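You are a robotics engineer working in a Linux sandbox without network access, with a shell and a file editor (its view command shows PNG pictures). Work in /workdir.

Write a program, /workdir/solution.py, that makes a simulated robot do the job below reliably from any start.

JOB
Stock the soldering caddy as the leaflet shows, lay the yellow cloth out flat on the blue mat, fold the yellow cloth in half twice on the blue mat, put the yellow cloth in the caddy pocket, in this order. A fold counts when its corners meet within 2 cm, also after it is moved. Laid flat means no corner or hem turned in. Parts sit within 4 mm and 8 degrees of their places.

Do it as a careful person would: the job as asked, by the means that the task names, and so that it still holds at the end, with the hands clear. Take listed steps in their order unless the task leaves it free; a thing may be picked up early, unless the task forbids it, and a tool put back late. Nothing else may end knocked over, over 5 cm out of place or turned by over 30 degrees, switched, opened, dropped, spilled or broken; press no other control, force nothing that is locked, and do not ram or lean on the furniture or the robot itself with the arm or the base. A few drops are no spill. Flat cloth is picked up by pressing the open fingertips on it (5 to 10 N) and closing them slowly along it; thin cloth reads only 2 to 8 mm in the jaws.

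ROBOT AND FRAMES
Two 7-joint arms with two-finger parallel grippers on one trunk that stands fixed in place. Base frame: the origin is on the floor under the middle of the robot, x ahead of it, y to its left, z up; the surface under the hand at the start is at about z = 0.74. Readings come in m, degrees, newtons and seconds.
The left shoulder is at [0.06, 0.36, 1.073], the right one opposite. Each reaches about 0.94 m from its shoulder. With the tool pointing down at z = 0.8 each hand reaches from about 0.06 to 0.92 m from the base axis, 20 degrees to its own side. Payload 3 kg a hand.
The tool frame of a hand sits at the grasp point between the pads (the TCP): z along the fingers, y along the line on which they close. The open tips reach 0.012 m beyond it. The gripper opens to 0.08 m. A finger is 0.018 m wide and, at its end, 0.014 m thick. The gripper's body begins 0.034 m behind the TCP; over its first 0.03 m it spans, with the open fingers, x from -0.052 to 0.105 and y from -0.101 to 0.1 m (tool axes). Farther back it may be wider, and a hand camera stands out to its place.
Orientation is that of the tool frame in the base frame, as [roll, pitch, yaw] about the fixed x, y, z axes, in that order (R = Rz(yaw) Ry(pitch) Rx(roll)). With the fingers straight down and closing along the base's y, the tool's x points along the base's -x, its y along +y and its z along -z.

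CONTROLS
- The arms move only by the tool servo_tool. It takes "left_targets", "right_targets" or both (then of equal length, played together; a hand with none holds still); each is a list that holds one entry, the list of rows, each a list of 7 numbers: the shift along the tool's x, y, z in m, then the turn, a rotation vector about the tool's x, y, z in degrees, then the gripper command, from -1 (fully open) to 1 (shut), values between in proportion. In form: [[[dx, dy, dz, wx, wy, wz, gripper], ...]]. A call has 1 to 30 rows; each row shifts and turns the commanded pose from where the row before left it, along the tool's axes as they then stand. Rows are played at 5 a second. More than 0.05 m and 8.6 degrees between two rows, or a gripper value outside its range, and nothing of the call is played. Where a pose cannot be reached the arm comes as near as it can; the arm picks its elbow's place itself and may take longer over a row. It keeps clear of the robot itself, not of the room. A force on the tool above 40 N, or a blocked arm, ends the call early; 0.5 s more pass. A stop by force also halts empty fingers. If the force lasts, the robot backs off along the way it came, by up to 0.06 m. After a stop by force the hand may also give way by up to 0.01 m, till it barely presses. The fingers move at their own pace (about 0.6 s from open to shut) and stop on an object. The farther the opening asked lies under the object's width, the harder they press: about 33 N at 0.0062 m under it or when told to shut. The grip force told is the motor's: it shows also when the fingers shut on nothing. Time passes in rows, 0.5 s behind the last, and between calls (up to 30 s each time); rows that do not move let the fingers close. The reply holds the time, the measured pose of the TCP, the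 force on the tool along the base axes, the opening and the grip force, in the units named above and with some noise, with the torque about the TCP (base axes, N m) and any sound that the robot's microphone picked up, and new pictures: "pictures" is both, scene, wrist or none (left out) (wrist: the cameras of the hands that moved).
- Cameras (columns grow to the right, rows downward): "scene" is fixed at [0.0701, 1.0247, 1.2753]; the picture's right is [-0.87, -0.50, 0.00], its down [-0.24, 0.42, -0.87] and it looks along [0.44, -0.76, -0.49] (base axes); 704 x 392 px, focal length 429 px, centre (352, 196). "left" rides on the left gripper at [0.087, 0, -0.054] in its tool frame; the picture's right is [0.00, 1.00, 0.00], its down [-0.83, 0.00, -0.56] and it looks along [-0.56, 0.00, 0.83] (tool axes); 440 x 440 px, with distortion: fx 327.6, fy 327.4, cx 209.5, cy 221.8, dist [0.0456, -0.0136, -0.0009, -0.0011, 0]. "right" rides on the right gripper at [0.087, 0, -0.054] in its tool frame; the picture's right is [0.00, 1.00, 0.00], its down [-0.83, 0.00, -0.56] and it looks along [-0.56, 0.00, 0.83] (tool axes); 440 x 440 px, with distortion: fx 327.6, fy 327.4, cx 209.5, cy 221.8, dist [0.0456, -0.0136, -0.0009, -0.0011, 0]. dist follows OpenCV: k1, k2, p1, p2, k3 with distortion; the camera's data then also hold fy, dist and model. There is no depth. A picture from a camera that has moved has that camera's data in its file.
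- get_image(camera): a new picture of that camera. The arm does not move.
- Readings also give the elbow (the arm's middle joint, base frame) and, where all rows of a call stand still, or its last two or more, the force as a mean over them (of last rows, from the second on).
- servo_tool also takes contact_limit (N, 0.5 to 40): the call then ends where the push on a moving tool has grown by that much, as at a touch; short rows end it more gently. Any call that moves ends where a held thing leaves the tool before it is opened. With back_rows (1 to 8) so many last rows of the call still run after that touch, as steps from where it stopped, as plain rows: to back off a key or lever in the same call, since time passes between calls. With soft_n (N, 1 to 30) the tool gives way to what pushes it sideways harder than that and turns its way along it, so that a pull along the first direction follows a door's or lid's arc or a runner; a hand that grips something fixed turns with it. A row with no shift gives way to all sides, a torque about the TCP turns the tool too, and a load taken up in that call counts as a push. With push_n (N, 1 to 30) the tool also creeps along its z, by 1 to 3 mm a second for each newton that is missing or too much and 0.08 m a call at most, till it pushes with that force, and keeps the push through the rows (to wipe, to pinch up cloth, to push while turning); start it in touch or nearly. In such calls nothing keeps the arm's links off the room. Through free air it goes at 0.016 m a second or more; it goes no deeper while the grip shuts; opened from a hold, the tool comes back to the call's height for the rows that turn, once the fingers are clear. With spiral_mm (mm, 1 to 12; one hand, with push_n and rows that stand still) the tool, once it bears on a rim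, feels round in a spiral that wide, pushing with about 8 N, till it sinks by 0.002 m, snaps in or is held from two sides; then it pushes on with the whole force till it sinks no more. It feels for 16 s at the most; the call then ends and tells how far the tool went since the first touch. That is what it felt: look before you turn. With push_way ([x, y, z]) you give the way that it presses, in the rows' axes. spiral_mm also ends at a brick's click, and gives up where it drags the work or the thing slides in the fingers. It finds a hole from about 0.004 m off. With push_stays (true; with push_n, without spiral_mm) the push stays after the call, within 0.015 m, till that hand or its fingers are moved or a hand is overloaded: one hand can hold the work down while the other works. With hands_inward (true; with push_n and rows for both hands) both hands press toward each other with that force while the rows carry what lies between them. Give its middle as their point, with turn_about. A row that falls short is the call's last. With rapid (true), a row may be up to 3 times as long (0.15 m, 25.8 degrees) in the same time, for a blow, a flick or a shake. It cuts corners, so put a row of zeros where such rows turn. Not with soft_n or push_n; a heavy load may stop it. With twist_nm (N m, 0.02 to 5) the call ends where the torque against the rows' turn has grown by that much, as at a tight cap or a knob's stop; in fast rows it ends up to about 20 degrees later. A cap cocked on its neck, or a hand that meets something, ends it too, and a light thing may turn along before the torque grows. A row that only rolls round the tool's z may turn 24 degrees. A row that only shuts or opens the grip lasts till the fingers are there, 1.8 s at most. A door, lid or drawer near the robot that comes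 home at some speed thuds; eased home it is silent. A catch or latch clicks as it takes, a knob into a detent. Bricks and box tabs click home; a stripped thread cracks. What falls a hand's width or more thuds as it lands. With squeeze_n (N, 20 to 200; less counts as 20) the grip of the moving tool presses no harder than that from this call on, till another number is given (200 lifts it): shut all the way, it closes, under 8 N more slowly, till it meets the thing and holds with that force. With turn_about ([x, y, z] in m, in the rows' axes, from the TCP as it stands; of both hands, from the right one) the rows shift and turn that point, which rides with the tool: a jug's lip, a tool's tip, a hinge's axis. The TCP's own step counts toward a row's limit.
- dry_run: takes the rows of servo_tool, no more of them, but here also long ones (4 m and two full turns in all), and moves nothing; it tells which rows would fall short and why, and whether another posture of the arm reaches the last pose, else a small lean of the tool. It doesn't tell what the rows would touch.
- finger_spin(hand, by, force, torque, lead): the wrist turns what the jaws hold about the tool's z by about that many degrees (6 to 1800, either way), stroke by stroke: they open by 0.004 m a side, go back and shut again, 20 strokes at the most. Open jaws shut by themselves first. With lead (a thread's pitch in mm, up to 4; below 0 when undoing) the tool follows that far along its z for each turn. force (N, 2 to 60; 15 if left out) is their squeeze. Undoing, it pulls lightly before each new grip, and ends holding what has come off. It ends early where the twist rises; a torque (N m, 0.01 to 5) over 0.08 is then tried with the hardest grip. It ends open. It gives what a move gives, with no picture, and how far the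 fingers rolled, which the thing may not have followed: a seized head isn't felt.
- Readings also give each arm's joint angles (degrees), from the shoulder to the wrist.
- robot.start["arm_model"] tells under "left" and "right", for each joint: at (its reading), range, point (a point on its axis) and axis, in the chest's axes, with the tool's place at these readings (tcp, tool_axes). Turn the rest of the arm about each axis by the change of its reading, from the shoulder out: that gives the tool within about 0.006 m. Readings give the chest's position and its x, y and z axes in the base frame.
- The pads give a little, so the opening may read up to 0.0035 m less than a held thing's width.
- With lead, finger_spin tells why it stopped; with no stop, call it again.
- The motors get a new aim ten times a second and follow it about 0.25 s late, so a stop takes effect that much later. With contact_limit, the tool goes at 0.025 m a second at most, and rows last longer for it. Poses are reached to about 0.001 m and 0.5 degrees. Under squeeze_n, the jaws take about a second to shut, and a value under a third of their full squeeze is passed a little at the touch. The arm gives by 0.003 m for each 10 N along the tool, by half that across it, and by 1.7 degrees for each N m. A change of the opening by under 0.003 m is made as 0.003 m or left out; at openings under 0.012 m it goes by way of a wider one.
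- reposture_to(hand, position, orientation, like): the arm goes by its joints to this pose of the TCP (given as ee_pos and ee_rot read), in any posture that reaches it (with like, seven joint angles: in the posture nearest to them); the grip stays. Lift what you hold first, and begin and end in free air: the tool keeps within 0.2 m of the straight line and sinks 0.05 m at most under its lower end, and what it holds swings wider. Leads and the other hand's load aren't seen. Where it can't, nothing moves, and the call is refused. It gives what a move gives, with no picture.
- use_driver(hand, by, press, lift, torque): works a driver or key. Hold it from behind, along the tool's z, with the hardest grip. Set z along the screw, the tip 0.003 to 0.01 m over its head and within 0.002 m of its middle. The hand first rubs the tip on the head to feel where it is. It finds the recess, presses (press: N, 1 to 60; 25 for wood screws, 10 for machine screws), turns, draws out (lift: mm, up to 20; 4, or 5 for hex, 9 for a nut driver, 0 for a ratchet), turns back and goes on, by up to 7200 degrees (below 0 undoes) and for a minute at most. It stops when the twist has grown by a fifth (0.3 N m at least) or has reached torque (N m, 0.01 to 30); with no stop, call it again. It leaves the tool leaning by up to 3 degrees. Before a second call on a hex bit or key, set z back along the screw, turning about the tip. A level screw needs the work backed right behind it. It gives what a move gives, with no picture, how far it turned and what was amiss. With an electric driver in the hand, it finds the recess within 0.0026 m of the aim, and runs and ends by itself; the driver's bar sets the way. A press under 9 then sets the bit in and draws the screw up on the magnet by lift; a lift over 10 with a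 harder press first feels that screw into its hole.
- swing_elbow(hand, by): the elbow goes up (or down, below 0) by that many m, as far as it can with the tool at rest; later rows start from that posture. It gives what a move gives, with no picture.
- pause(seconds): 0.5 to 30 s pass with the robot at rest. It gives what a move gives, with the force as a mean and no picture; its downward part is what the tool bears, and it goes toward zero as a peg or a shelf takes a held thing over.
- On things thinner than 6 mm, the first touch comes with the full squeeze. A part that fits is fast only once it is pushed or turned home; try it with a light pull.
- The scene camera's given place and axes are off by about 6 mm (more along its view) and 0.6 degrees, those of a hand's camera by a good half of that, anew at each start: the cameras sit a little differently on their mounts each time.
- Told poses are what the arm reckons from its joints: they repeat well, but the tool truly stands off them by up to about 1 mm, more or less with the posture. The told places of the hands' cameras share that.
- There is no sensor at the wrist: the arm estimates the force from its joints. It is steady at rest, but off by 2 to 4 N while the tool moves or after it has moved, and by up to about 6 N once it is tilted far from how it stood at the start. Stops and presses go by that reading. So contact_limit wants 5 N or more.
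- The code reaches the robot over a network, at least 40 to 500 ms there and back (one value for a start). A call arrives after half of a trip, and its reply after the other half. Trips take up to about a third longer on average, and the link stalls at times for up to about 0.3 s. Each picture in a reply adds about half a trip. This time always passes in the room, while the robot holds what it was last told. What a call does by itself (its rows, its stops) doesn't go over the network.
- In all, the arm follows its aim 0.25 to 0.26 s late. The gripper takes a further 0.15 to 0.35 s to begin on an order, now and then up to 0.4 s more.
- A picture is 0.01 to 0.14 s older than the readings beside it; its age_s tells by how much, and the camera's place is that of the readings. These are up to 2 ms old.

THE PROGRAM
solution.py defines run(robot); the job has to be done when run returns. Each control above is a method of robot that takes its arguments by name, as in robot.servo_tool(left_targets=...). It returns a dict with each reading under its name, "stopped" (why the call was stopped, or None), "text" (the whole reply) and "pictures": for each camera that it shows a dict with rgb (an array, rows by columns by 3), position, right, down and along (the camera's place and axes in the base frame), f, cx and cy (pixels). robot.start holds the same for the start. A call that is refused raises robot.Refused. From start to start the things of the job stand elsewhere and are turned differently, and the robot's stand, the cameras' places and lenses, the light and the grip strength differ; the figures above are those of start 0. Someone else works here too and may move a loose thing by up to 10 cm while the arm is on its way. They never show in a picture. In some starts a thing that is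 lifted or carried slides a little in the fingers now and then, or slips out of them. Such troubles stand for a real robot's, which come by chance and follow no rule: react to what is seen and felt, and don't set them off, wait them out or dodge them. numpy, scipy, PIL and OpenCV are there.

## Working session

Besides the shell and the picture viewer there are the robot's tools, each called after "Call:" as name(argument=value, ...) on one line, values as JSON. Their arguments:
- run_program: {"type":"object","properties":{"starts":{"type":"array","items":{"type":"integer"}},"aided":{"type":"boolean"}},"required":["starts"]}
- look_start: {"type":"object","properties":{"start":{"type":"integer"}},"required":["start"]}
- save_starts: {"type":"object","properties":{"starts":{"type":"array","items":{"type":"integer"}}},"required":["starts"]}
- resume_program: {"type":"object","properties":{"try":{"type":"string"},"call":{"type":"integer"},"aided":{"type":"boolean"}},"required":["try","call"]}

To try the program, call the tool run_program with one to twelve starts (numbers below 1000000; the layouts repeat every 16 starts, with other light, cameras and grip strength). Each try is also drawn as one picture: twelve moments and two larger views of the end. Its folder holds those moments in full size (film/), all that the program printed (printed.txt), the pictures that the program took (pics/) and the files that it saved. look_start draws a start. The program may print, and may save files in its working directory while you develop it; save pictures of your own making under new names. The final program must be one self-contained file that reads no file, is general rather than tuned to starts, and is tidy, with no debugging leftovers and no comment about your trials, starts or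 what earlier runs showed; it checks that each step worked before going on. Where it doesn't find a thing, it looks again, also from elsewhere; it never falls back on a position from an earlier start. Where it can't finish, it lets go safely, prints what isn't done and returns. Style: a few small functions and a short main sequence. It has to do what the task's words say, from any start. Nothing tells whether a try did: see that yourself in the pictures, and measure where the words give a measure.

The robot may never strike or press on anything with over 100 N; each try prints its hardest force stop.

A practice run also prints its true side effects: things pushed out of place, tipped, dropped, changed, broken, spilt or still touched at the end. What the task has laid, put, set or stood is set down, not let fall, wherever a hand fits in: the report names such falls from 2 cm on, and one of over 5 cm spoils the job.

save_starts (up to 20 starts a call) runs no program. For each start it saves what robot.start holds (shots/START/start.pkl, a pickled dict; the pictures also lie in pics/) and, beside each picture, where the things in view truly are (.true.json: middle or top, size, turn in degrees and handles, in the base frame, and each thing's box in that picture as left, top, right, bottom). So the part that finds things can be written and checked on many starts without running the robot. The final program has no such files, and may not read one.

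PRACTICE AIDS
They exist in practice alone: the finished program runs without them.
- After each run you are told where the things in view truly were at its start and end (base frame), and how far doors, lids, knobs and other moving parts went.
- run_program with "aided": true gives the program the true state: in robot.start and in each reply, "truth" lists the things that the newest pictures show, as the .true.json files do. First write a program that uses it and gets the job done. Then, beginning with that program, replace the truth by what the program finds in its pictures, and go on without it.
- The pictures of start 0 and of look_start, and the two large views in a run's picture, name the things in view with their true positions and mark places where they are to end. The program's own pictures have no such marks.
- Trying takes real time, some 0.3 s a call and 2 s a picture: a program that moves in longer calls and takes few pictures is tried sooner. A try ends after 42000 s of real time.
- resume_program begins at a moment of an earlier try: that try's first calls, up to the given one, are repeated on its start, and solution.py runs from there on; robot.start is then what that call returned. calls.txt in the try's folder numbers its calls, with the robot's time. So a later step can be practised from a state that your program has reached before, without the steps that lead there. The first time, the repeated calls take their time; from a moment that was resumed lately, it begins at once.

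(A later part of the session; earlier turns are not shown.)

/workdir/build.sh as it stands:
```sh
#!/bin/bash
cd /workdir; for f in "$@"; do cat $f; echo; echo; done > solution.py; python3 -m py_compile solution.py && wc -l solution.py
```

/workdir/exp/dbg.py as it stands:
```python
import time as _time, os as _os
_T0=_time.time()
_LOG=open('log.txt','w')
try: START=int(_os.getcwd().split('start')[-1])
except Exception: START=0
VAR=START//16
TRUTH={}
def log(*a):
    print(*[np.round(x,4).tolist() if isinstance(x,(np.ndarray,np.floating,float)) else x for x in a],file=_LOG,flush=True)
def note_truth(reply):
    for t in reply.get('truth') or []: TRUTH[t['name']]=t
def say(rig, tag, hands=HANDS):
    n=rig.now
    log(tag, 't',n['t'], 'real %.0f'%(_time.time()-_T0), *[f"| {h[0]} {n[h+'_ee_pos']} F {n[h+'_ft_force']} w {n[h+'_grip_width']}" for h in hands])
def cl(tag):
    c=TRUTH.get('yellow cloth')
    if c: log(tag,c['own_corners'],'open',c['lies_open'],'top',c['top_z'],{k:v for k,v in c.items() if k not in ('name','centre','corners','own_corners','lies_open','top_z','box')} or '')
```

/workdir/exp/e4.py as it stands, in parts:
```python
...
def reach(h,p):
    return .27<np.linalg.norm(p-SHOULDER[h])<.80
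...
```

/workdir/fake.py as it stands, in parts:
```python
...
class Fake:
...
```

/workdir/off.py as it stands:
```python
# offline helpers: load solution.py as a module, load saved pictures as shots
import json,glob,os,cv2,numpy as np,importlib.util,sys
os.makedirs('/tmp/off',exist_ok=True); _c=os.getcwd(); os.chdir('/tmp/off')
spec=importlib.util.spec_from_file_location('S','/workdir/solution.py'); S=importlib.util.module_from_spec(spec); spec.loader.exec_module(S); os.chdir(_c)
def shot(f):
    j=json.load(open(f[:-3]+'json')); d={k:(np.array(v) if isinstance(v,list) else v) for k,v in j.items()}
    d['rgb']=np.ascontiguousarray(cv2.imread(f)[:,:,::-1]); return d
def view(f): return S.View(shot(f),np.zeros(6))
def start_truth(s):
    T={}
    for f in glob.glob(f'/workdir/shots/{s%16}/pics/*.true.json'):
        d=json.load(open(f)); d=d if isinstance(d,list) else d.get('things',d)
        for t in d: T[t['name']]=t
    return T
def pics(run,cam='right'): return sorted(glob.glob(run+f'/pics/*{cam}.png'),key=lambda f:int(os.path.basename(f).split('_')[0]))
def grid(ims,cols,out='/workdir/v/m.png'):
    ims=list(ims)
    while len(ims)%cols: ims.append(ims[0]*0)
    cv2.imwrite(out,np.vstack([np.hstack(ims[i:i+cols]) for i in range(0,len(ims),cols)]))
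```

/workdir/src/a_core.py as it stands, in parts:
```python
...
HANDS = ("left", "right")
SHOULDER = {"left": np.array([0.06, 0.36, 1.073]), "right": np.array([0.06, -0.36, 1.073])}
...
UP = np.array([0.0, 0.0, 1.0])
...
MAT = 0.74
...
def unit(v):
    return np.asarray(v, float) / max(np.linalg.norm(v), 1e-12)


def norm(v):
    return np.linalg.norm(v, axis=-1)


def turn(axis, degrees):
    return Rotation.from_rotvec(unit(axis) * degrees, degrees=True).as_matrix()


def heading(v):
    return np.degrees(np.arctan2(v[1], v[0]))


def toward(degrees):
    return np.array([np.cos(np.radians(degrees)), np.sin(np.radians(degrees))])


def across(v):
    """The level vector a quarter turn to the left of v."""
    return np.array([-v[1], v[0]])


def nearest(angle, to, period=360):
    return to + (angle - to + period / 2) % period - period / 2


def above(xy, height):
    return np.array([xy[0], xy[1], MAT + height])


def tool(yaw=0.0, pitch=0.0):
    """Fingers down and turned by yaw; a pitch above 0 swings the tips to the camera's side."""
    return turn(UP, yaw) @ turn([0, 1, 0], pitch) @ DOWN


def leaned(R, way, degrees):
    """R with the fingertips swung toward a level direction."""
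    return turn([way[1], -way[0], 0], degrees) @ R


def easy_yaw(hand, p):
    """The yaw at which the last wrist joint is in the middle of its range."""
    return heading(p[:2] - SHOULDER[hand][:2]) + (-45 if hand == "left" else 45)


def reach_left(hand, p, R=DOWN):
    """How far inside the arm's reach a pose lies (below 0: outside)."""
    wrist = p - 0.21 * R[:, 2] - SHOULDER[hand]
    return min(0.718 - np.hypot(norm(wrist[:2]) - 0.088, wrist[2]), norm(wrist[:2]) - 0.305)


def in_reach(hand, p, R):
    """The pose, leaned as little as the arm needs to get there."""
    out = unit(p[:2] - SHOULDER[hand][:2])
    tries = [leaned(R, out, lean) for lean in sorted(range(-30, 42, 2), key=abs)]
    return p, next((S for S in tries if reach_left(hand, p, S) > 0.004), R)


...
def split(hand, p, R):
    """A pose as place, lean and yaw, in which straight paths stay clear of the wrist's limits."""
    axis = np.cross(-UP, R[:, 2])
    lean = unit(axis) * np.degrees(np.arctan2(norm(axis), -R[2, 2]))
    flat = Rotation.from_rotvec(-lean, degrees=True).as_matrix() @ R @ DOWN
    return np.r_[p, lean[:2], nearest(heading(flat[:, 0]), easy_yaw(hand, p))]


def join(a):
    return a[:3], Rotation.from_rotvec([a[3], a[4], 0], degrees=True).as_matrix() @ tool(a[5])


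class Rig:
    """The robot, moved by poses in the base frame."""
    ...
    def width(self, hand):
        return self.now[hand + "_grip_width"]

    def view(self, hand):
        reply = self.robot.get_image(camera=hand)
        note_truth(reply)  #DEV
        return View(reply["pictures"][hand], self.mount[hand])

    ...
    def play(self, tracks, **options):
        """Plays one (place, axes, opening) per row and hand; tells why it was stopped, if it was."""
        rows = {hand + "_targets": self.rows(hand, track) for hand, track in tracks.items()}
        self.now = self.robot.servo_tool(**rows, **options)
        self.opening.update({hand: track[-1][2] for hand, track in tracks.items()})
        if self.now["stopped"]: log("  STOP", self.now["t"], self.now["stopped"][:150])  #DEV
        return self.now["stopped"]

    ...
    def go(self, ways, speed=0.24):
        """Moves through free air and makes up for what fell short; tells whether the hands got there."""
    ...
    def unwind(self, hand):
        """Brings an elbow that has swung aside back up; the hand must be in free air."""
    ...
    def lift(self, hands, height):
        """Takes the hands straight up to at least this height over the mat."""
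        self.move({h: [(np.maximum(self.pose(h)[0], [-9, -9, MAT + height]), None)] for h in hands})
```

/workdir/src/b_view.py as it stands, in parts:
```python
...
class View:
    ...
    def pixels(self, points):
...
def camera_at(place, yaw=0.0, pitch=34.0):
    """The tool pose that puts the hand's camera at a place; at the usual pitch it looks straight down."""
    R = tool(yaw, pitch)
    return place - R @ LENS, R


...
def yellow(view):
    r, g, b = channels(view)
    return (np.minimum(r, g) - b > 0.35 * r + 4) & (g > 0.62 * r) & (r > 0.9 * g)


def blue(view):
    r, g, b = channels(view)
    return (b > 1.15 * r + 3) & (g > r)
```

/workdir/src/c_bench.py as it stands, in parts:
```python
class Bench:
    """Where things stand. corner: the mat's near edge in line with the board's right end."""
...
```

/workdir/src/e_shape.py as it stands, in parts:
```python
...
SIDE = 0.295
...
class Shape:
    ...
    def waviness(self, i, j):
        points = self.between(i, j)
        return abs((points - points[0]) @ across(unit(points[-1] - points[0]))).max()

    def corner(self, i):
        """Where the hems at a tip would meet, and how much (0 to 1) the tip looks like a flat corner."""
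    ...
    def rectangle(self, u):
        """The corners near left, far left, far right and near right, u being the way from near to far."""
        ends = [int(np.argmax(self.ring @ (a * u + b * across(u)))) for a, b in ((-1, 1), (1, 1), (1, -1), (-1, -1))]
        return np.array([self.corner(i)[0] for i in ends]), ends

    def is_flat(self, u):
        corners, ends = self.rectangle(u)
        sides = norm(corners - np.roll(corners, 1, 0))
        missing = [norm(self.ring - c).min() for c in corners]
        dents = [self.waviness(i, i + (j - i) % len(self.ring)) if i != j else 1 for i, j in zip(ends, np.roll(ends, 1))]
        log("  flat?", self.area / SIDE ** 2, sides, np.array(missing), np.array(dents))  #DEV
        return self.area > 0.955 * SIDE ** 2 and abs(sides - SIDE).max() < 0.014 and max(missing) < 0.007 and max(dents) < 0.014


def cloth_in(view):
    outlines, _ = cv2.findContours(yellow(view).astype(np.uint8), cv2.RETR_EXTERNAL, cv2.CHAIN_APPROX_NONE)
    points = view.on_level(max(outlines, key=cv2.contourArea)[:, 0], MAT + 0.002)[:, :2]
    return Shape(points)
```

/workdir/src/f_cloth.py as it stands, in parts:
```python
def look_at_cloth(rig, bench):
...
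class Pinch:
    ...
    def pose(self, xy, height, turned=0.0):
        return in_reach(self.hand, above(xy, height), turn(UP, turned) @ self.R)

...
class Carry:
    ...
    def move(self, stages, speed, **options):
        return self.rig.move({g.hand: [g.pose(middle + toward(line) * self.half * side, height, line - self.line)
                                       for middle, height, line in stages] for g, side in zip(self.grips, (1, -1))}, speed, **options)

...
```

```bash
cd /workdir
cat > exp/e14.py <<'E'
LEAN,OVER,DROP=14,0.003,.014
def peek(rig,h,tag,xy,R):
    rig.move({h:[(above(rig.pose(h)[0],.05),None),(above(xy,.05),R,.08)]}); rig.view(h); cl(tag)
def stamp(rig,h,xy,R,spread=0):
    rig.move({h:[(above(xy,.05),R,0),(above(xy,.03),R,0),(above(xy,.021),R,0),(above(xy,.019),R,0)]})
    ws=[0]*6+([.006,.012,.018,.018,.018] if spread else [])
    rig.play({h:[(*rig.pose(h),w) for w in ws]},push_n=7); say(rig,'stamp',[h])
def edge(rig,h,point,n,yaw,bite,final,roll):
    R=leaned(tool(yaw),-n,roll); a=point-n*(bite-.006)/2; w=bite+.006
    rig.go({h:[(above(a,.06),R,w)]}); rig.move({h:[(above(a,z),R) for z in (.03,.022,.019)]})
    ws=np.r_[[w]*5,np.arange(w-.005,.013,-.005),.012,.012]; lag=np.r_[w,ws[:-1]]
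    rig.play({h:[(rig.pose(h)[0]-np.r_[n,0]*(w-l)/2,R,x) for x,l in zip(ws,lag)]},push_n=7,pictures='wrist')
    rig.play({h:[(rig.pose(h)[0]+[0,0,.001],R,final)]*5},pictures='wrist'); say(rig,'pinched',[h])
    p=rig.pose(h)[0][:2]
    rig.move({h:[(above(p,.1),R)]*12},.1,pictures='wrist'); say(rig,'lifted',[h])
    rig.move({h:[(above(p+n*.02,.03),R),(above(p+n*.02,.017),R)]},.1)
    rig.play({h:[(rig.pose(h)[0]+np.r_[n,0]*x/2,R,x) for x in (.02,.03,.04,.05,.05,.05)]})
    return p+n*.02,tool(yaw)
def run(robot):
    rig=Rig(robot); bench=Bench(np.array([.535,.27])); u=np.array([1.,0]); v=across(u)
    shape=look_at_cloth(rig,bench)
    (nl,fl,fr,nr),_=shape.rectangle(u)
    h='right'
    p,R=edge(rig,h,fr+v*.018,u,90,.045,0,1.6); peek(rig,h,'released',p+u*.02,R)
    stamp(rig,h,p+u*.018,R); peek(rig,h,'stamped',p+u*.02,R)
    stamp(rig,h,p+u*.022,R,1); peek(rig,h,'spread',p+u*.02,R)
    p,R=edge(rig,h,fr+v*.12+u*.01,u,90,.045,.006,1.6); peek(rig,h,'gentle released',p+u*.02,R)
    rig.go({h:[(above([.55,-.45],.25),tool(0))]}); h='left'
    rig.go({h:[(above([.6,-.06],.15),tool(-90))]})
    rig.view(h); c=np.array(TRUTH['yellow cloth']['own_corners'])[:,:2]; fl=c[2]; nl=c[1]
    p,R=edge(rig,h,fl-v*.018,u,-90,.03,0,2); peek(rig,h,'small released',p+u*.02,R)
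    stamp(rig,h,p+u*.012,R); peek(rig,h,'stamped',p+u*.02,R)
    rig.view(h); nl=np.array(TRUTH['yellow cloth']['own_corners'])[1,:2]
    peek(rig,h,'near',nl-v*.015+u*.01,R); stamp(rig,h,nl-v*.012+u*.01,R,1); peek(rig,h,'near stamped',nl-v*.015+u*.01,R)
    rig.lift([h],.15); look_at_cloth(rig,bench)
E
./build.sh src/a_core.py src/b_view.py exp/dbg.py src/c_bench.py src/e_shape.py src/f_cloth.py exp/e14.py && python3 fake.py | tail -1
```

```text
556 solution.py
```

Call:
resume_program(try="010_start49", call=59, aided=true)

```text
start 49: the program ran to its end; ended at 269 s after 58 calls; force stops 0; side effects: none; picture: runs/020_start49/film.png
truly, at the start (base frame, m): cleaner bottle middle [0.62, 0.485, 0.796], turned 93.0 degrees; flux bottle middle [0.615, 0.404, 0.79], turned -68.0 degrees; solder paste jar middle [0.519, 0.408, 0.772], turned -145.0 degrees; solder tube middle [0.556, 0.461, 0.789], turned -54.0 degrees; tip tinner pot middle [0.533, 0.529, 0.765], turned -121.0 degrees; solder mask bottle middle [0.408, 0.534, 0.776], turned 127.0 degrees; swab box middle [0.638, 0.538, 0.778], turned 165.0 degrees; braid box middle [0.36, 0.431, 0.749], turned -52.0 degrees; yellow cloth middle [0.592, -0.141, 0.757], its own corners [[0.702, -0.122, 0.744], [0.647, -0.193, 0.741], [0.547, -0.156, 0.741], [0.551, -0.037, 0.741]], 28% lying open; blue mat top [0.745, 0.195, 0.74], turned 90.0 degrees; caddy pocket top [0.535, 0.141, 0.754], turned -90.0 degrees; soldering caddy middle [0.535, 0.204, 0.761], turned -90.0 degrees; caddy board middle [0.535, 0.27, 0.75], turned -90.0 degrees
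truly, at the end (base frame, m): cleaner bottle middle [0.62, 0.485, 0.796], turned 93.0 degrees; flux bottle middle [0.615, 0.404, 0.79], turned -68.0 degrees; solder paste jar middle [0.519, 0.408, 0.772], turned -145.0 degrees; solder tube middle [0.556, 0.461, 0.789], turned -54.0 degrees; tip tinner pot middle [0.533, 0.529, 0.765], turned -121.0 degrees; solder mask bottle middle [0.408, 0.534, 0.776], turned 127.0 degrees; swab box middle [0.638, 0.538, 0.778], turned 165.0 degrees; braid box middle [0.36, 0.431, 0.749], turned -52.0 degrees; yellow cloth middle [0.553, -0.198, 0.744], its own corners [[0.411, -0.347, 0.747], [0.43, -0.069, 0.75], [0.706, -0.062, 0.746], [0.689, -0.316, 0.743]], 90% lying open; blue mat top [0.745, 0.195, 0.74], turned 90.0 degrees; caddy pocket top [0.535, 0.141, 0.754], turned -90.0 degrees; soldering caddy middle [0.535, 0.204, 0.761], turned -90.0 degrees; caddy board middle [0.535, 0.27, 0.75], turned -90.0 degrees; caddy leaflet middle [0.871, 0.162, 0.873], turned -104.0 degrees
```

```bash
cd /workdir && cut -c1-200 runs/020_start49/log.txt | tail -n +3 | sed 's/(the readings are.*//; s/the force on the tool passed its limit//'; cat > top.py <<'E'
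#!/usr/bin/env python3
# top halves of wrist pictures: top.py RUN from to cols scale
from off import *
run=sorted(glob.glob('runs/'+sys.argv[1]+'*'))[0]; a,b,cols,sc=int(sys.argv[2]),int(sys.argv[3]),int(sys.argv[4]),float(sys.argv[5]); ims=[]
for f in sorted(glob.glob(run+'/pics/*t.png')):
    n=os.path.basename(f)
    if a<=int(n[:3])<=b:
        im=cv2.resize(cv2.imread(f)[::-1,::-1][:300],None,fx=sc,fy=sc,interpolation=cv2.INTER_AREA); cv2.putText(im,n[:-4],(3,im.shape[0]-5),0,.45,(0,255,255),1); ims.append(im)
grid(ims,cols)
E
chmod +x top.py; ./top.py 020 87 999 5 .72
```

```text
state [[0.37, -0.34, 0.746], [0.387, -0.059, 0.755], [0.661, -0.05, 0.75], [0.663, -0.342, 0.741]] open 0.97 top 0.755 
pinched t 182.4 real 104 | r [0.624, -0.3221, 0.7535] F [2.0, 1.8, 5.0] w 0.0031
lifted t 186.4 real 138 | r [0.6228, -0.3225, 0.8369] F [-2.1, 1.1, -2.6] w 0.0029
released [[0.398, -0.359, 0.747], [0.39, -0.066, 0.755], [0.675, -0.068, 0.748], [0.668, -0.342, 0.744]] open 0.95 top 0.757 
stamp t 195.1 real 193 | r [0.6629, -0.3223, 0.7627] F [-2.2, -0.1, 6.8] w 0.0019
stamped [[0.401, -0.359, 0.747], [0.39, -0.067, 0.755], [0.676, -0.068, 0.748], [0.679, -0.344, 0.741]] open 0.96 top 0.755 
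stamp t 202.2 real 248 | r [0.6676, -0.3219, 0.7537] F [0.7, 1.8, 7.2] w 0.018
spread [[0.402, -0.36, 0.747], [0.39, -0.068, 0.755], [0.676, -0.067, 0.747], [0.676, -0.342, 0.741]] open 0.96 top 0.755 
pinched t 213.2 real 311 | r [0.6344, -0.22, 0.754] F [-2.4, 2.7, 8.2] w 0.0062
lifted t 217.2 real 324 | r [0.6341, -0.2204, 0.8363] F [-0.8, 0.5, -1.0] w 0.006
gentle released [[0.402, -0.36, 0.747], [0.39, -0.068, 0.755], [0.676, -0.069, 0.748], [0.683, -0.326, 0.741]] open 0.93 top 0.755 
pinched t 237.7 real 408 | l [0.6535, -0.0884, 0.7538] F [-2.2, 1.2, 4.9] w 0.0026
lifted t 241.7 real 435 | l [0.6527, -0.0881, 0.8366] F [-3.1, 0.8, 1.0] w 0.0026
small released [[0.409, -0.351, 0.747], [0.415, -0.062, 0.754], [0.695, -0.064, 0.749], [0.689, -0.316, 0.743]] open 0.88 top 0.761 
stamp t 250.4 real 480 | l [0.6864, -0.0892, 0.7586] F [-5.7, 4.5, 6.9] w 0.0017
stamped [[0.411, -0.347, 0.747], [0.42, -0.061, 0.754], [0.706, -0.062, 0.746], [0.689, -0.316, 0.743]] open 0.9 top 0.759 
near [[0.411, -0.347, 0.747], [0.42, -0.061, 0.754], [0.706, -0.062, 0.746], [0.689, -0.316, 0.743]] open 0.9 top 0.759 
stamp t 260.4 real 522 | l [0.4311, -0.0734, 0.7542] F [-4.2, 5.4, 6.7] w 0.0178
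near stamped [[0.411, -0.347, 0.747], [0.43, -0.069, 0.75], [0.706, -0.062, 0.746], [0.689, -0.316, 0.743]] open 0.9 top 0.759 
state [[0.411, -0.347, 0.747], [0.43, -0.069, 0.75], [0.706, -0.062, 0.746], [0.689, -0.316, 0.743]] open 0.9 top 0.759 
```

View /workdir/v/m.png

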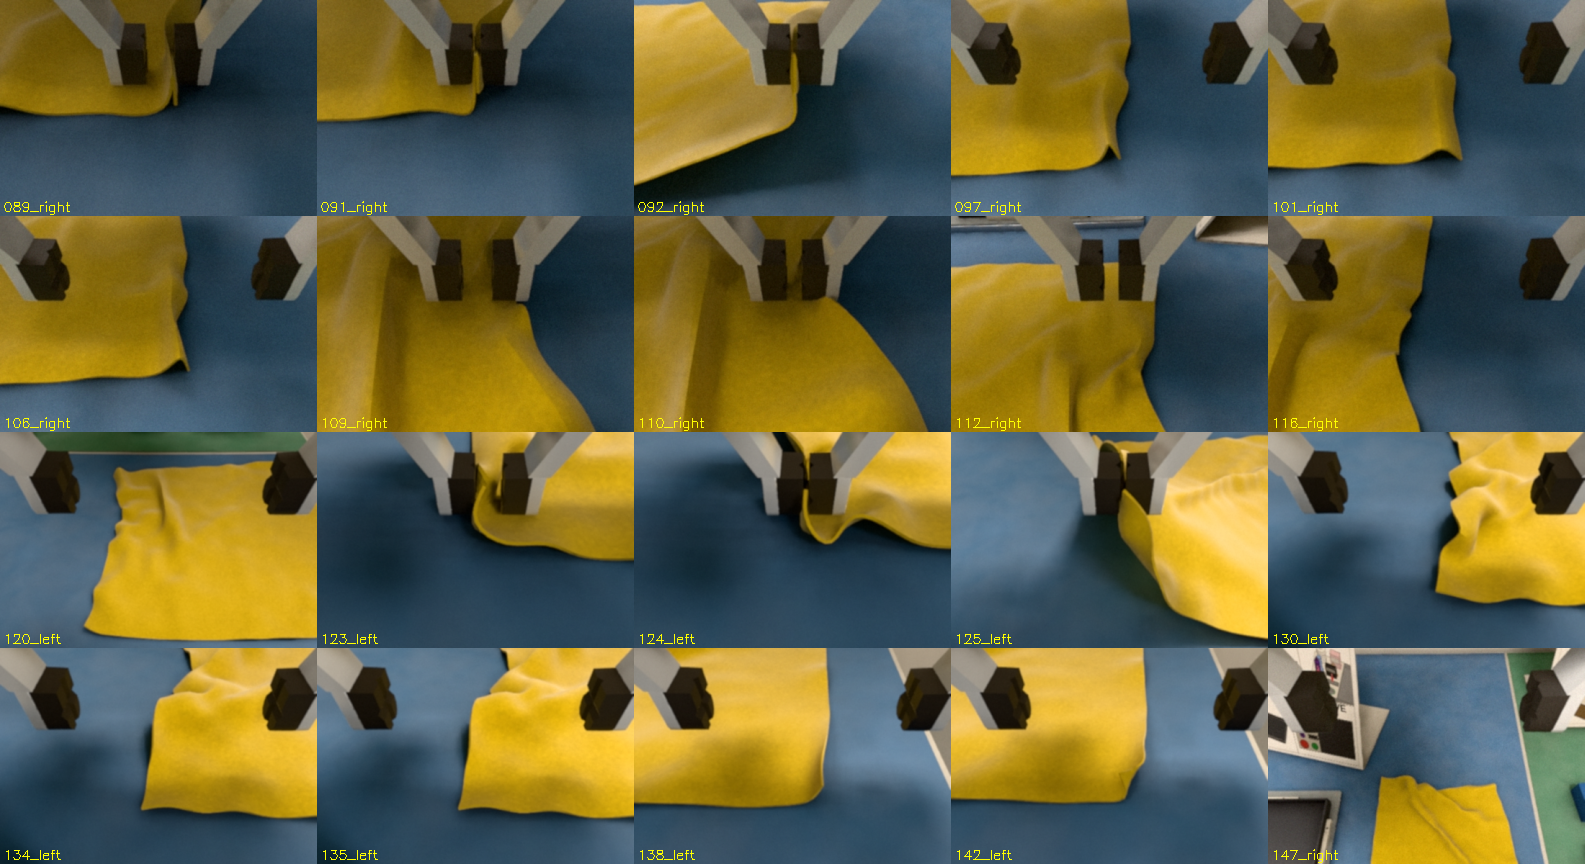

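```bash
cd /workdir
cat > src/c_bench.py <<'E'
# ---------------------------------------------------------------- the bench

class Bench:
    """Where things stand. corner: the mat's near edge in line with the board's right end."""

    def __init__(self, board):
        self.corner = board + [-0.185, -0.25]
        self.pocket = board + [0.0, -0.129]
        self.obstacles = np.zeros((0, 2))

    def note_obstacles(self, view):
        """Notes what stands on the mat behind the free strip."""
        grid = self.corner + np.mgrid[0.345:0.5:0.005, -0.3:0.1:0.005].reshape(2, -1).T
        free = cv2.morphologyEx((blue(view) | yellow(view)).astype(np.uint8), cv2.MORPH_CLOSE, np.ones((5, 5)))
        u, v = view.pixels(np.c_[grid, np.full(len(grid), MAT)]).T
        self.obstacles = grid[ndimage.map_coordinates(free, [v, u], order=0, cval=1) == 0]

    def room_for_hand(self, p, R):
        if not len(self.obstacles):
            return 0.1
        x, y = ((self.obstacles - p[:2]) @ R[:2, :2]).T
        boxes = ((0, 0.028, 0.102), (0.038, 0.09, 0.02))
        return min(np.maximum(abs(x - middle) - a, abs(y) - b).min() for middle, a, b in boxes) + 0.008

    def room_for_finger(self, xy):
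        x, y = xy - self.corner
        return min(x + 0.008, max(-y - 0.006, 0.04 - x, x - 0.33))

    def room_for_cloth(self, corners):
        x, y = (corners - self.corner).T
        return min(x.min() - 0.005, -y.max() - 0.02, y.min() + 0.405, 0.4 - x.max())
E
cat > src/f_cloth.py <<'E'
def look_at_cloth(rig, bench):
    rig.lift(HANDS, 0.16)
    rig.go({"left": [(above(bench.corner + [0.14, 0.24], 0.3), tool(-60), 0.08)]})
    rig.go({"right": [(*camera_at(above(bench.corner + [0.075, -0.2], 0.47), 0, 10), 0.08)]})
    for hand in HANDS:
        rig.unwind(hand)
    view = rig.view("right")
    bench.note_obstacles(view)
    cl("state")  #DEV
    return cloth_in(view)


# ---------------------------------------------------------------- the cloth: taking it and laying it

BITE, GAP, INSET = 0.045, 0.008, 0.015
THICK = 0.002


class Pinch:
    """A grip on the cloth's edge: one finger on the mat outside it, the other on the cloth."""

    def __init__(self, hand, point, normal, to_partner, layers=1):
        self.hand, self.point, self.normal, self.layers = hand, point, normal, layers
        inward = across(normal) * np.sign(across(normal) @ to_partner)
        self.yaw = heading(inward)
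        lean = np.interp(norm(to_partner), [0.12, 0.21], [8 if hand == "left" else 22, 0])
        self.R = leaned(leaned(tool(self.yaw), inward, lean), -normal, 0.2 + 1.8 * layers)
        self.start = point - normal * (BITE - GAP) / 2

    def pose(self, xy, height, turned=0.0):
        return in_reach(self.hand, above(xy, height), turn(UP, turned) @ self.R)

    def margin(self, bench):
        """The least room that the reach, the leaflet, the board and the mat's edge leave to this grip."""
        p = above(self.start, 0.014)
        finger = self.point + self.normal * (GAP + 0.014)
        wrist = abs(nearest(self.yaw - easy_yaw(self.hand, p), 0))
        return min(reach_left(self.hand, p, self.R) + 0.01, bench.room_for_hand(p, self.R), bench.room_for_finger(finger), (150 - wrist) / 1000)

    def stretch(self):
        """How far the arm is out beyond the folded postures in which a pressing hand chatters."""
        return norm(self.start - 0.21 * self.R[:2, 2] - SHOULDER[self.hand][:2]) - 0.47


def edge_grips(left, right, outward, layers):
    """Both hands' grips on the edge between two corners."""
    along = unit(left - right)
    normal = across(along) * np.sign(across(along) @ outward)
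    left, right = left - along * INSET, right + along * INSET
    return [Pinch("left", left, normal, right - left, layers), Pinch("right", right, normal, left - right, layers)]


def pinch_up(rig, grips):
    """Presses the open fingers on the cloth's edge and shuts them slowly; tells whether all hands hold it."""
    hands, floor = [g.hand for g in grips], THICK * grips[0].layers
    for g in sorted(grips, key=lambda g: g.hand == "left"):
        if not rig.go({g.hand: [g.pose(g.start, 0.14) + (BITE + GAP,), g.pose(g.start, 0.06)]}):
            return False
    rig.move({g.hand: [g.pose(g.start, floor + z) for z in (0.04, 0.03, 0.024, 0.021)] for g in grips})
    for attempt in range(3):
        wide = min(BITE + GAP, max(rig.width(hand) for hand in hands))
        openings = np.r_[[wide] * (2 if attempt else 5), np.arange(wide - 0.005, 0.013 + floor, -0.005), [0.012 + floor] * 2]
        shifts = (wide - np.r_[wide, wide, openings[:-2]]) / 2 * FOLLOW
        stop = rig.play({g.hand: [(rig.pose(g.hand)[0] - np.r_[g.normal, 0] * s, rig.pose(g.hand)[1], opening)
                                  for s, opening in zip(shifts, openings)] for g in grips}, push_n=7)
        if not stop or max(rig.width(hand) for hand in hands) < 0.026:
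            break
    rig.play({hand: [(rig.pose(hand)[0] + UP * 0.001, rig.pose(hand)[1], 0)] * 4 for hand in hands}, pictures="wrist")
    say(rig, "pinched stretch %s" % np.round([g.stretch() for g in grips], 2), hands)  #DEV
    return all(rig.width(hand) > 0.0009 for hand in hands)


class Carry:
    """Both hands holding the cloth; they move as a pair, given by its middle and the heading from right to left."""

    def __init__(self, rig, grips):
        self.rig, self.grips = rig, grips
        left, right = (rig.pose(hand)[0][:2] for hand in HANDS)
        self.start, self.half, self.line = (left + right) / 2, norm(left - right) / 2, nearest(heading(left - right), 80)

    def move(self, stages, speed, **options):
        return self.rig.move({g.hand: [g.pose(middle + toward(line) * self.half * side, height, line - self.line)
                                       for middle, height, line in stages] for g, side in zip(self.grips, (1, -1))}, speed, **options)

    def lay(self, middle, hem, way, length, laid, floor=0.0, drag=0.04):
        """Lifts the cloth clear and lays so much of its length along a way, the trailing hem ending at a place."""
        line, top = nearest(heading(way) + 90, 90, 180), floor + length + 0.012
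        over, first = (self.start + middle) / 2, hem - way * (drag + 0.01)
        stages = [(self.start, 0.05, self.line), (over, top * 0.75, self.line)]
        stages += [(over + (first - over) * s, top + 0.035, self.line + (line - self.line) * s) for s in (0.2, 0.4, 0.6, 0.8, 1)]
        self.move(stages + [(first, top + 0.012, line)] * 3, 0.18, pictures="wrist")
        self.move([(first + way * 0.04, top - 0.008, line), (hem + way * (laid + 0.025), top - laid - 0.01, line)], 0.12, pictures="wrist")
        say(self.rig, "laid")  #DEV
        return line


def let_go(rig, grips, way, flipped):
    """Opens the fingers so that the hem between them unrolls along the way."""
    hands = [g.hand for g in grips]
    say(rig, "let go flipped %s way %s" % (flipped, way.round(2)), hands)  #DEV
    if flipped:
        steps = [(0, 0, 0.03), (0, 0, 0.03)] + [(s, 0, 0.03) for s in np.arange(0.014, BITE + 0.03, 0.012)]
    else:
        opening = np.linspace(0.02, BITE + GAP, 6)
        steps = [(s / 2, 0, w) for s, w in zip(np.r_[0, 0, opening], np.r_[opening, opening[-1], opening[-1]])]
    steps += [(steps[-1][0], up, steps[-1][2]) for up in (0.02, 0.05)]
    rig.play({h: [(rig.pose(h)[0] + np.r_[way * s, up], rig.pose(h)[1], opening) for s, up, opening in steps] for h in hands}, pictures="wrist")


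def drop(rig, grips):
    """Opens the hands after a pinch that failed."""
    log("  PINCH FAILED")  #DEV
    rig.play({g.hand: [(rig.pose(g.hand)[0] + UP * up, rig.pose(g.hand)[1], 0.03) for up in (0.003, 0.004, 0.005, 0.02, 0.05)] for g in grips})


def corners_of(middle, u, deep, wide):
    """Near left, far left, far right and near right."""
    return np.array([middle + u * deep / 2 * a + across(u) * wide / 2 * b for a, b in ((-1, 1), (1, 1), (1, -1), (-1, -1))])


def best_place(bench, deep, wide, headings, side, layers):
    """Where, and turned how, both hands can lay a piece of this size and then take it by a side (1: far, 0: left)."""
    def room(middle, u):
        corners = corners_of(middle, u, deep, wide)
        grips = edge_grips(corners[side], corners[side + 1], corners[side] - middle, layers)
        laying = [reach_left(HANDS[i // 2], above(corner, 0.03)) + 0.05 for i, corner in enumerate(corners)]
        return min(bench.room_for_cloth(corners), *laying, *(min(g.margin(bench), g.stretch() / 2 + 0.02) for g in grips))
    places = [(bench.corner + [x, y], toward(a)) for x in np.arange(0.14, 0.3, 0.0125) for y in np.arange(-0.24, -0.09, 0.0125) for a in headings]
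    best = max(places, key=lambda place: room(*place))
    log("  place", best[0] - bench.corner, heading(best[1]), room(*best))  #DEV
    return best


# ---------------------------------------------------------------- the cloth: laying it flat

def sweep(rig, bench, shape, tried):
    """Lifts the cloth by a tip with one hand and draws it out, so that a corner of it trails."""
    grips = []
    for i, hand, side in itertools.product(shape.tips or [0], HANDS, (1, -1)):
        out = shape.line(i - 15, i + 15)[1]
        grip = Pinch(hand, shape[i] - out * 0.004, out, across(out) * side)
        worth = shape.corner(i)[1] + 8 * norm(shape[i] - shape.middle) - sum(norm(shape[i] - p) < 0.06 for p in tried)
        worth -= abs(nearest(grip.yaw - easy_yaw(hand, above(shape[i], 0)), 0)) / 1000
        grips.append((worth + 30 * min(grip.margin(bench), 0) + 5 * min(grip.stretch(), 0), grip))
    grip = max(grips, key=lambda pair: pair[0])[1]
    hand, end, way = grip.hand, bench.corner + [0.075, -0.13], toward(170)
    log("  sweep", hand, grip.point)  #DEV
    if hand == "left":
        rig.go({"right": [(above(bench.corner + [0.16, -0.5], 0.36), tool(0))]})
    if not pinch_up(rig, [grip]):
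        drop(rig, [grip])
        return [grip.point]
    R = tool(nearest(grip.yaw + heading(way) - heading(grip.normal), easy_yaw(hand, above(end, 0)), 180))
    rig.go({hand: [(above(grip.start, 0.06), None), in_reach(hand, above(shape.middle, 0.27), grip.R), in_reach(hand, above(end - way * 0.27, 0.35), R)]})
    rig.move({hand: [in_reach(hand, above(end - way * s, z), R) for s, z in ((0.23, 0.3), (0.15, 0.19), (0.03, 0.045), (0, 0.026))]})
    let_go(rig, [grip], way, False)
    return [end + way * BITE / 2]


def spread_choices(shape):
    """Pairs of places on the outline to lift the cloth by, each with its worth; the first is a corner."""
    looks = {i: shape.corner(i)[1] for i in shape.tips}
    for i, s in itertools.product(shape.tips, (-1, 1)):
        first = shape.line(i + 2 * s, i + 14 * s)
        for k in range(60, 200):
            j = i + k * s
            length, other = norm(shape[j] - shape[i]), looks.get(j % len(shape.ring))
            if other is not None and -0.04 < length - SIDE < 0.02:
                worth = looks[i] + other + (0.2 + looks[i] * other) * np.exp(-((length - SIDE + 0.005) / 0.02) ** 2)
                yield worth - 8 * shape.waviness(i, j), True, first, shape.line(j - 14 * s, j - 2 * s)
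            elif k % 4 == 0 and 0.14 < length < 0.28 and shape.waviness(j - 14, j + 14) < 0.008:
                worth = 1.5 * looks[i] - 2 * abs(length - 0.22) - 10 * shape.waviness(j - 14, j + 14)
                yield worth - 5 * shape.waviness(i, j), False, first, shape.line(j - 9, j + 9)


def plan_spread(shape, bench, tried):
    """The best two grips that the hands can take, whether they span a whole side, and the hand at the corner."""
    plans = []
    for (worth, whole, *places), hands in itertools.product(spread_choices(shape), (HANDS, HANDS[::-1])):
        apart = places[0][0] - places[1][0]
        grips = sorted((Pinch(h, *place, apart * s) for h, place, s in zip(hands, places, (-1, 1))), key=lambda g: g.hand)
        span = grips[0].start - grips[1].start
        line, turned = nearest(heading(span), 80), max(abs(g.normal @ unit(span)) for g in grips)
        if 10 < line < 160 and norm(span) > 0.125 + 0.08 * turned:
            worth -= abs(line - 90) / 400 + sum(0.2 * (norm(g.point - p) < 0.05) for g in grips for p in tried)
            plans.append((worth + 3 * sum(min(g.stretch(), 0) for g in grips), whole, grips, hands[0]))
    return next((plan for plan in sorted(plans, key=lambda plan: -plan[0]) if min(g.margin(bench) for g in plan[2]) > 0), None)


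def spread(rig, shape, place, whole, grips, lead):
    """Lifts the cloth with both hands till it hangs free and lays it down from far to near."""
    if not pinch_up(rig, grips):
        drop(rig, grips)
        return [g.point for g in grips]
    carry, (middle, u) = Carry(rig, grips), place
    if whole:
        carry.half = max(carry.half, min(carry.half + 0.008, SIDE / 2 - INSET - 0.003))
    aside = 0 if whole else (SIDE / 2 - INSET - carry.half - 0.02) * (1 if lead == "left" else -1)
    length = SIDE - BITE + (0 if whole else 0.025)
    end = middle - u * (SIDE / 2 - BITE) + across(u) * aside
    line = carry.lay(shape.middle, end + u * length, -u, length, length - 0.045)
    carry.move([(end, 0.019, line)], 0.1)
    let_go(rig, grips, -u, grips[HANDS.index(lead)].normal @ across(toward(carry.line)) < 0)
    return [rig.pose(hand)[0][:2] for hand in HANDS]


def lay_flat(rig, bench):
    """Works the cloth open step by step; gives its shape once it lies flat where it can be folded."""
    tried, place = [], None
    for attempt in range(TRIES):
        shape = look_at_cloth(rig, bench)
        place = place or best_place(bench, SIDE, SIDE, range(0, 21, 4), 1, 1)
        if shape.is_flat(place[1]):
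            return shape, place[1]
        plan = plan_spread(shape, bench, tried) if shape.area > 0.3 * SIDE ** 2 else None
        if plan: log("  plan", plan[0], plan[1], plan[3], np.array([g.point for g in plan[2]]))  #DEV
        tried = spread(rig, shape, place, *plan[1:]) if plan and plan[0] > -0.4 else sweep(rig, bench, shape, tried)


# ---------------------------------------------------------------- the cloth: folding it

def corner_below(rig, hand, way, outward):
    """The corner of the cloth's lower half that a hand is about to reach."""
    view, p = rig.view(hand), rig.pose(hand)[0][:2]
    shape = cloth_in(view)
    near = (norm(shape.ring - p) < 0.13) & ((shape.ring - p) @ way > 0.02)
    return shape.ring[np.argmax(np.where(near, shape.ring @ (way + outward), -9))]


def fold(rig, shape, grips, place, flipped):
    """Lifts the cloth by an edge, lays its lower half one way and the held half back onto it."""
    if not pinch_up(rig, grips):
        return drop(rig, grips)
    carry, (middle, u), stack = Carry(rig, grips), place, 2 * THICK * grips[0].layers
    way = -u if flipped else u
    crease, radius = middle - way * SIDE / 4, SIDE / 2 - BITE
    line = carry.lay(shape.middle, middle + way * SIDE / 4, -way, SIDE - BITE, SIDE / 2 - 0.005)
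    carry.move([(crease + way * radius * np.sin(a), 0.012 + stack + radius * np.cos(a), line) for a in np.radians([0, 15, 30, 45])], 0.12)
    corners = [corner_below(rig, hand, way, toward(line) * side) for hand, side in zip(HANDS, (1, -1))]
    log("  below", middle + way * SIDE / 4, np.array(corners)); cl("  true")  #DEV
    end, line = np.mean(corners, 0) - way * (0.034 if flipped else 0.028), nearest(heading(corners[0] - corners[1]), line)
    carry.move([(end - way * 0.012, 0.055 + stack, line), (end, 0.032 + stack, line), (end, 0.016 + stack, line)], 0.08, pictures="wrist")
    let_go(rig, grips, way, flipped)
    return True


def into_pocket(rig, bench, shape, grips):
    if not pinch_up(rig, grips):
        return drop(rig, grips)
    carry, way, length = Carry(rig, grips), np.array([-1.0, 0.0]), SIDE / 2 - BITE
    hem = bench.pocket + [SIDE / 4 - 0.008, -0.008]
    line = carry.lay(shape.middle, hem, way, length, length - 0.04, floor=0.02, drag=0.015)
    carry.move([(hem + way * length, 0.04, line)], 0.08, pictures="wrist")
    steps = [(0, 0, 0.03), (0, 0, 0.03), (0.012, 0, 0.03), (0.024, 0.003, 0.03), (0.036, 0.007, 0.03), (0.046, 0.02, 0.03), (0.046, 0.05, 0.03)]
    rig.play({h: [(rig.pose(h)[0] + np.r_[way * s, up], rig.pose(h)[1], opening) for s, up, opening in steps] for h in HANDS}, pictures="wrist")
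    return True
E
python3 - <<'E'
s=open('/workdir/src/e_shape.py').read()
s=s.replace("self.area > 0.955 * SIDE ** 2 and abs(sides - SIDE).max() < 0.014 and max(missing) < 0.007 and max(dents) < 0.014","self.area > 0.945 * SIDE ** 2 and abs(sides - SIDE).max() < 0.022 and max(missing) < 0.01 and max(dents) < 0.018")
open('/workdir/src/e_shape.py','w').write(s)
E
cat > exp/e15.py <<'E'
FOLLOW=[0,1,.5,0,1,.5][VAR%6]; FLIP1=VAR%2==0; FLIP2=START%2==0; TRIES=8
BOARDS=[(.40,-.08),(.35,.02),(.35,.07),(.30,-.08),(.25,-.03),(.30,-.08),(.35,-.13),(.30,-.08),(.25,-.03),(.30,-.08),(.30,-.13),(.35,-.03),(.30,-.08),(.35,-.08),(.30,-.08),(.25,-.08)]
def gaps(tag):
    c=np.array(TRUTH['yellow cloth']['own_corners']); log(tag,'gaps',np.sort([norm(c[i]-c[j]) for i in range(4) for j in range(i)]).round(3))
def run(robot):
    rig=Rig(robot); bench=Bench(np.array(BOARDS[START%16])+[.185,.25]); log('FOLLOW',FOLLOW,'FLIP',FLIP1,FLIP2)
    rig.go({h:[(np.maximum(rig.pose(h)[0],[0,-9,1.05]),None)] for h in HANDS})
    flat=lay_flat(rig,bench)
    if not flat: return log('NOT FLAT')
    shape,u=flat; log('FLAT',rig.now['t'])
    (nl,fl,fr,nr),_=shape.rectangle(u); place=best_place(bench,SIDE/2,SIDE,(-35,-30,-25),0,2)
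    if not fold(rig,shape,edge_grips(fl,fr,u,1),place,FLIP1): return
    shape=look_at_cloth(rig,bench); gaps('ONCE'); u=place[1]
    (nl,fl,fr,nr),_=shape.rectangle(u); log(shape.rectangle(u)[0]); place=best_place(bench,SIDE/2,SIDE/2,(0,10),1,4)
    if not fold(rig,shape,edge_grips(nl,fl,across(u),2),place,FLIP2): return
    shape=look_at_cloth(rig,bench); gaps('TWICE'); u=place[1]
    (nl,fl,fr,nr),_=shape.rectangle(u); log(shape.rectangle(u)[0])
    if not into_pocket(rig,bench,shape,edge_grips(fl,fr,u,4)): return
    rig.lift(HANDS,.16); rig.go({"left": [(above(bench.corner + [0.14, 0.44], 0.3), tool(-60), 0.08)]})
    rig.go({'right':[camera_at(above(bench.pocket-[.1,0],.35),0,15)]}); rig.view('right'); gaps('POCKET'); cl('end')
E
./build.sh src/a_core.py src/b_view.py exp/dbg.py src/c_bench.py src/e_shape.py src/f_cloth.py exp/e15.py
cat > t_place.py <<'E'
from off import *
import time
for k,(x0,ye) in enumerate(S.BOARDS):
    if (x0,ye) in S.BOARDS[:k]: continue
    b=S.Bench(np.array([x0+.185,ye+.25])); g=np.mgrid[.376:.5:.005,-.14:.1:.005].reshape(2,-1).T; b.obstacles=b.corner+g
    S.log('layout',k,x0,ye); t=time.time()
    S.best_place(b,.295,.295,range(0,21,4),1,1); S.best_place(b,.1475,.295,(-35,-30,-25),0,2); S.best_place(b,.1475,.1475,(0,10),1,4)
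print(time.time()-t); print(open('/tmp/off/log.txt').read())
E
python3 t_place.py
```

```text
658 solution.py
0.8270084857940674
layout 0 0.4 -0.08
  place [0.19, -0.215] 16.0 0.0026
  place [0.1525, -0.215] -25.0 0.0183
  place [0.1525, -0.165] 10.0 0.0545
layout 1 0.35 0.02
  place [0.19, -0.215] 16.0 0.0026
  place [0.165, -0.215] -30.0 0.0203
  place [0.165, -0.19] 10.0 0.0659
layout 2 0.35 0.07
  place [0.19, -0.215] 16.0 0.0026
  place [0.165, -0.215] -30.0 0.0203
  place [0.165, -0.2025] 10.0 0.068
layout 3 0.3 -0.08
  place [0.19, -0.215] 16.0 0.0026
  place [0.165, -0.215] -25.0 0.0161
  place [0.1775, -0.24] 10.0 0.0484
layout 4 0.25 -0.03
  place [0.19, -0.215] 16.0 0.0026
  place [0.2025, -0.2275] -25.0 0.0033
  place [0.2025, -0.24] 10.0 0.0332
layout 6 0.35 -0.13
  place [0.19, -0.215] 16.0 0.0026
  place [0.1525, -0.215] -25.0 0.0183
  place [0.1525, -0.165] 10.0 0.0547
layout 10 0.3 -0.13
  place [0.19, -0.215] 16.0 0.0026
  place [0.165, -0.215] -30.0 0.0203
  place [0.1775, -0.19] 10.0 0.0484
layout 11 0.35 -0.03
  place [0.19, -0.215] 16.0 0.0026
  place [0.165, -0.215] -30.0 0.0203
  place [0.165, -0.2275] 10.0 0.0641
layout 13 0.35 -0.08
  place [0.19, -0.215] 16.0 0.0026
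  place [0.165, -0.215] -30.0 0.0203
  place [0.165, -0.19] 10.0 0.0641
layout 15 0.25 -0.08
  place [0.19, -0.215] 16.0 0.0026
  place [0.2025, -0.2275] -25.0 0.0033
  place [0.2025, -0.24] 10.0 0.0361
```

```bash
cd /workdir && cat > t_smoke.py <<'E'
from fake import *
fs=[f for f in pics('runs/010_start49')[1:] if view(f).at[2]>1.15]
r=Fake(49,fs+fs[-1:]*3); S.START=1
S.corner_below=lambda rig,hand,way,outward: rig.pose(hand)[0][:2]+way*.07+outward*.018
S.note_truth(r.start); S.run(r); print(r.calls,r.n['t']); print('\n'.join(l[:150] for l in open('/tmp/off/log.txt').read().split('\n') if 'state' not in l and 'laid' not in l))
E
python3 t_smoke.py
```

```text
101 268.9
FOLLOW 0 FLIP True True
  place [0.1775, -0.2275] 0.0 0.025
  flat? 0.2671 [0.1865, 0.1908, 0.085, 0.1261] [0.0, 0.0079, 0.0014, 0.0038] [0.0368, 0.0175, 0.0071, 0.0129]
  sweep left [0.7013, -0.1066]
pinched stretch [0.32] t 17.9 real 1 | l [0.6831, -0.1101, 0.764] F [0.0, -0.1, 0.1] w 0.002
let go flipped False way [-0.98  0.17] t 23.7 real 1 | l [0.425, -0.11, 0.766] F [0.0, -0.1, 0.1] w 0.002
  flat? 0.3026 [0.2142, 0.0033, 0.3037, 0.2173] [0.0151, 0.0126, 0.0088, 0.0077] [0.0096, 0.0018, 0.0366, 0.025]
  plan 0.1187 False right [[0.5614, -0.116], [0.5155, -0.2671]]
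pinched stretch [ 0.22 -0.  ] t 45.4 real 1 | l [0.5792, -0.121, 0.764] F [0.0, -0.1, 0.1] w 0.002 | r [0.534, -0.2679, 0.764] F [0.0, 0.0, 0.1] w 0.0
let go flipped False way [-1. -0.] t 55.5 real 1 | l [0.425, -0.1663, 0.759] F [0.0, -0.1, 0.1] w 0.002 | r [0.425, -0.32, 0.759] F [0.0, 0.0, 0.1] w 
  flat? 0.346 [0.1088, 0.1257, 0.2817, 0.3066] [0.0026, 0.0, 0.0, 0.0031] [0.0179, 0.0152, 0.0117, 0.0125]
  plan -0.0896 False left [[0.4324, -0.185], [0.6138, -0.2879]]
pinched stretch [0.18 0.1 ] t 81.2 real 1 | l [0.4415, -0.1689, 0.764] F [0.0, -0.1, 0.1] w 0.002 | r [0.6225, -0.2716, 0.764] F [0.0, 0.0, 0.1] w 0.0
let go flipped False way [-1. -0.] t 91.5 real 1 | l [0.425, -0.095, 0.759] F [0.0, -0.1, 0.1] w 0.002 | r [0.425, -0.3031, 0.759] F [0.0, 0.0, 0.1] w
  flat? 0.6205 [0.3054, 0.1661, 0.2607, 0.2252] [0.0038, 0.0054, 0.0017, 0.0] [0.0134, 0.0148, 0.0177, 0.0493]
  plan 1.1827 False right [[0.5857, -0.0891], [0.6223, -0.2814]]
pinched stretch [0.21 0.09] t 114.6 real 1 | l [0.5673, -0.0909, 0.764] F [0.0, -0.1, 0.1] w 0.002 | r [0.6038, -0.2815, 0.764] F [0.0, 0.0, 0.1] w 0.
let go flipped True way [-1. -0.] t 124.7 real 1 | l [0.425, -0.1259, 0.759] F [0.0, -0.1, 0.1] w 0.002 | r [0.425, -0.32, 0.759] F [0.0, 0.0, 0.1] w 
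  flat? 0.8615 [0.2483, 0.2626, 0.2967, 0.2845] [0.0009, 0.0029, 0.0068, 0.0017] [0.0083, 0.0022, 0.0105, 0.0048]
  plan 1.9014 True right [[0.6119, -0.0256], [0.6522, -0.2871]]
pinched stretch [0.2  0.12] t 147.4 real 1 | l [0.5942, -0.0309, 0.764] F [0.0, -0.1, 0.1] w 0.002 | r [0.6337, -0.2868, 0.764] F [0.0, 0.0, 0.1] w 0.
let go flipped True way [-1. -0.] t 157.1 real 1 | l [0.425, -0.078, 0.759] F [0.0, -0.1, 0.1] w 0.002 | r [0.425, -0.337, 0.759] F [0.0, 0.0, 0.1] w 
  flat? 0.9481 [0.2856, 0.2732, 0.2991, 0.2896] [0.0017, 0.0034, 0.0034, 0.0015] [0.0041, 0.0072, 0.0031, 0.0057]
FLAT 166.7
  place [0.1775, -0.215] -35.0 0.0269
pinched stretch [0.25 0.12] t 179.8 real 2 | l [0.6425, -0.0568, 0.764] F [0.0, -0.1, 0.1] w 0.002 | r [0.6435, -0.3259, 0.764] F [0.0, 0.0, 0.1] w 0.
  below [0.4671, -0.1527] [[0.5587, -0.0306], [0.3837, -0.2805]]
  true [[0.702, -0.122, 0.744], [0.647, -0.193, 0.741], [0.547, -0.156, 0.741], [0.551, -0.037, 0.741]] open 0.28 top 0.795 
let go flipped True way [-0.82  0.57] t 192.0 real 2 | l [0.5762, -0.0648, 0.76] F [0.0, -0.1, 0.1] w 0.002 | r [0.4219, -0.2853, 0.76] F [0.0, 0.0, 0
ONCE gaps [0.09, 0.107, 0.119, 0.159, 0.173, 0.183]
[[0.3921, -0.0499], [0.5306, -0.0452], [0.5263, -0.3459], [0.3813, -0.3461]]
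  place [0.19, -0.24] 10.0 0.0766
pinched stretch [0.05 0.15] t 216.7 real 2 | l [0.4077, -0.0679, 0.766] F [0.0, -0.1, 0.1] w 0.002 | r [0.5163, -0.0642, 0.766] F [0.0, 0.0, 0.1] w 0.
  below [0.4674, -0.2328] [[0.4597, -0.1607], [0.4849, -0.3032]]
  true [[0.702, -0.122, 0.744], [0.647, -0.193, 0.741], [0.547, -0.156, 0.741], [0.551, -0.037, 0.741]] open 0.28 top 0.795 
let go flipped True way [-0.98 -0.17] t 229.5 real 2 | l [0.4964, -0.1725, 0.764] F [0.0, -0.1, 0.1] w 0.002 | r [0.5152, -0.2796, 0.764] F [0.0, 0.0,
TWICE gaps [0.09, 0.107, 0.119, 0.159, 0.173, 0.183]
[[0.3876, -0.0568], [0.5307, -0.0473], [0.5323, -0.195], [0.3783, -0.2006]]
pinched stretch [0.15 0.02] t 252.8 real 2 | l [0.5124, -0.0625, 0.77] F [0.0, -0.1, 0.1] w 0.002 | r [0.5136, -0.1802, 0.77] F [0.0, 0.0, 0.1] w 0.00
POCKET gaps [0.09, 0.107, 0.119, 0.159, 0.173, 0.183]
end [[0.702, -0.122, 0.744], [0.647, -0.193, 0.741], [0.547, -0.156, 0.741], [0.551, -0.037, 0.741]] open 0.28 top 0.795 
```

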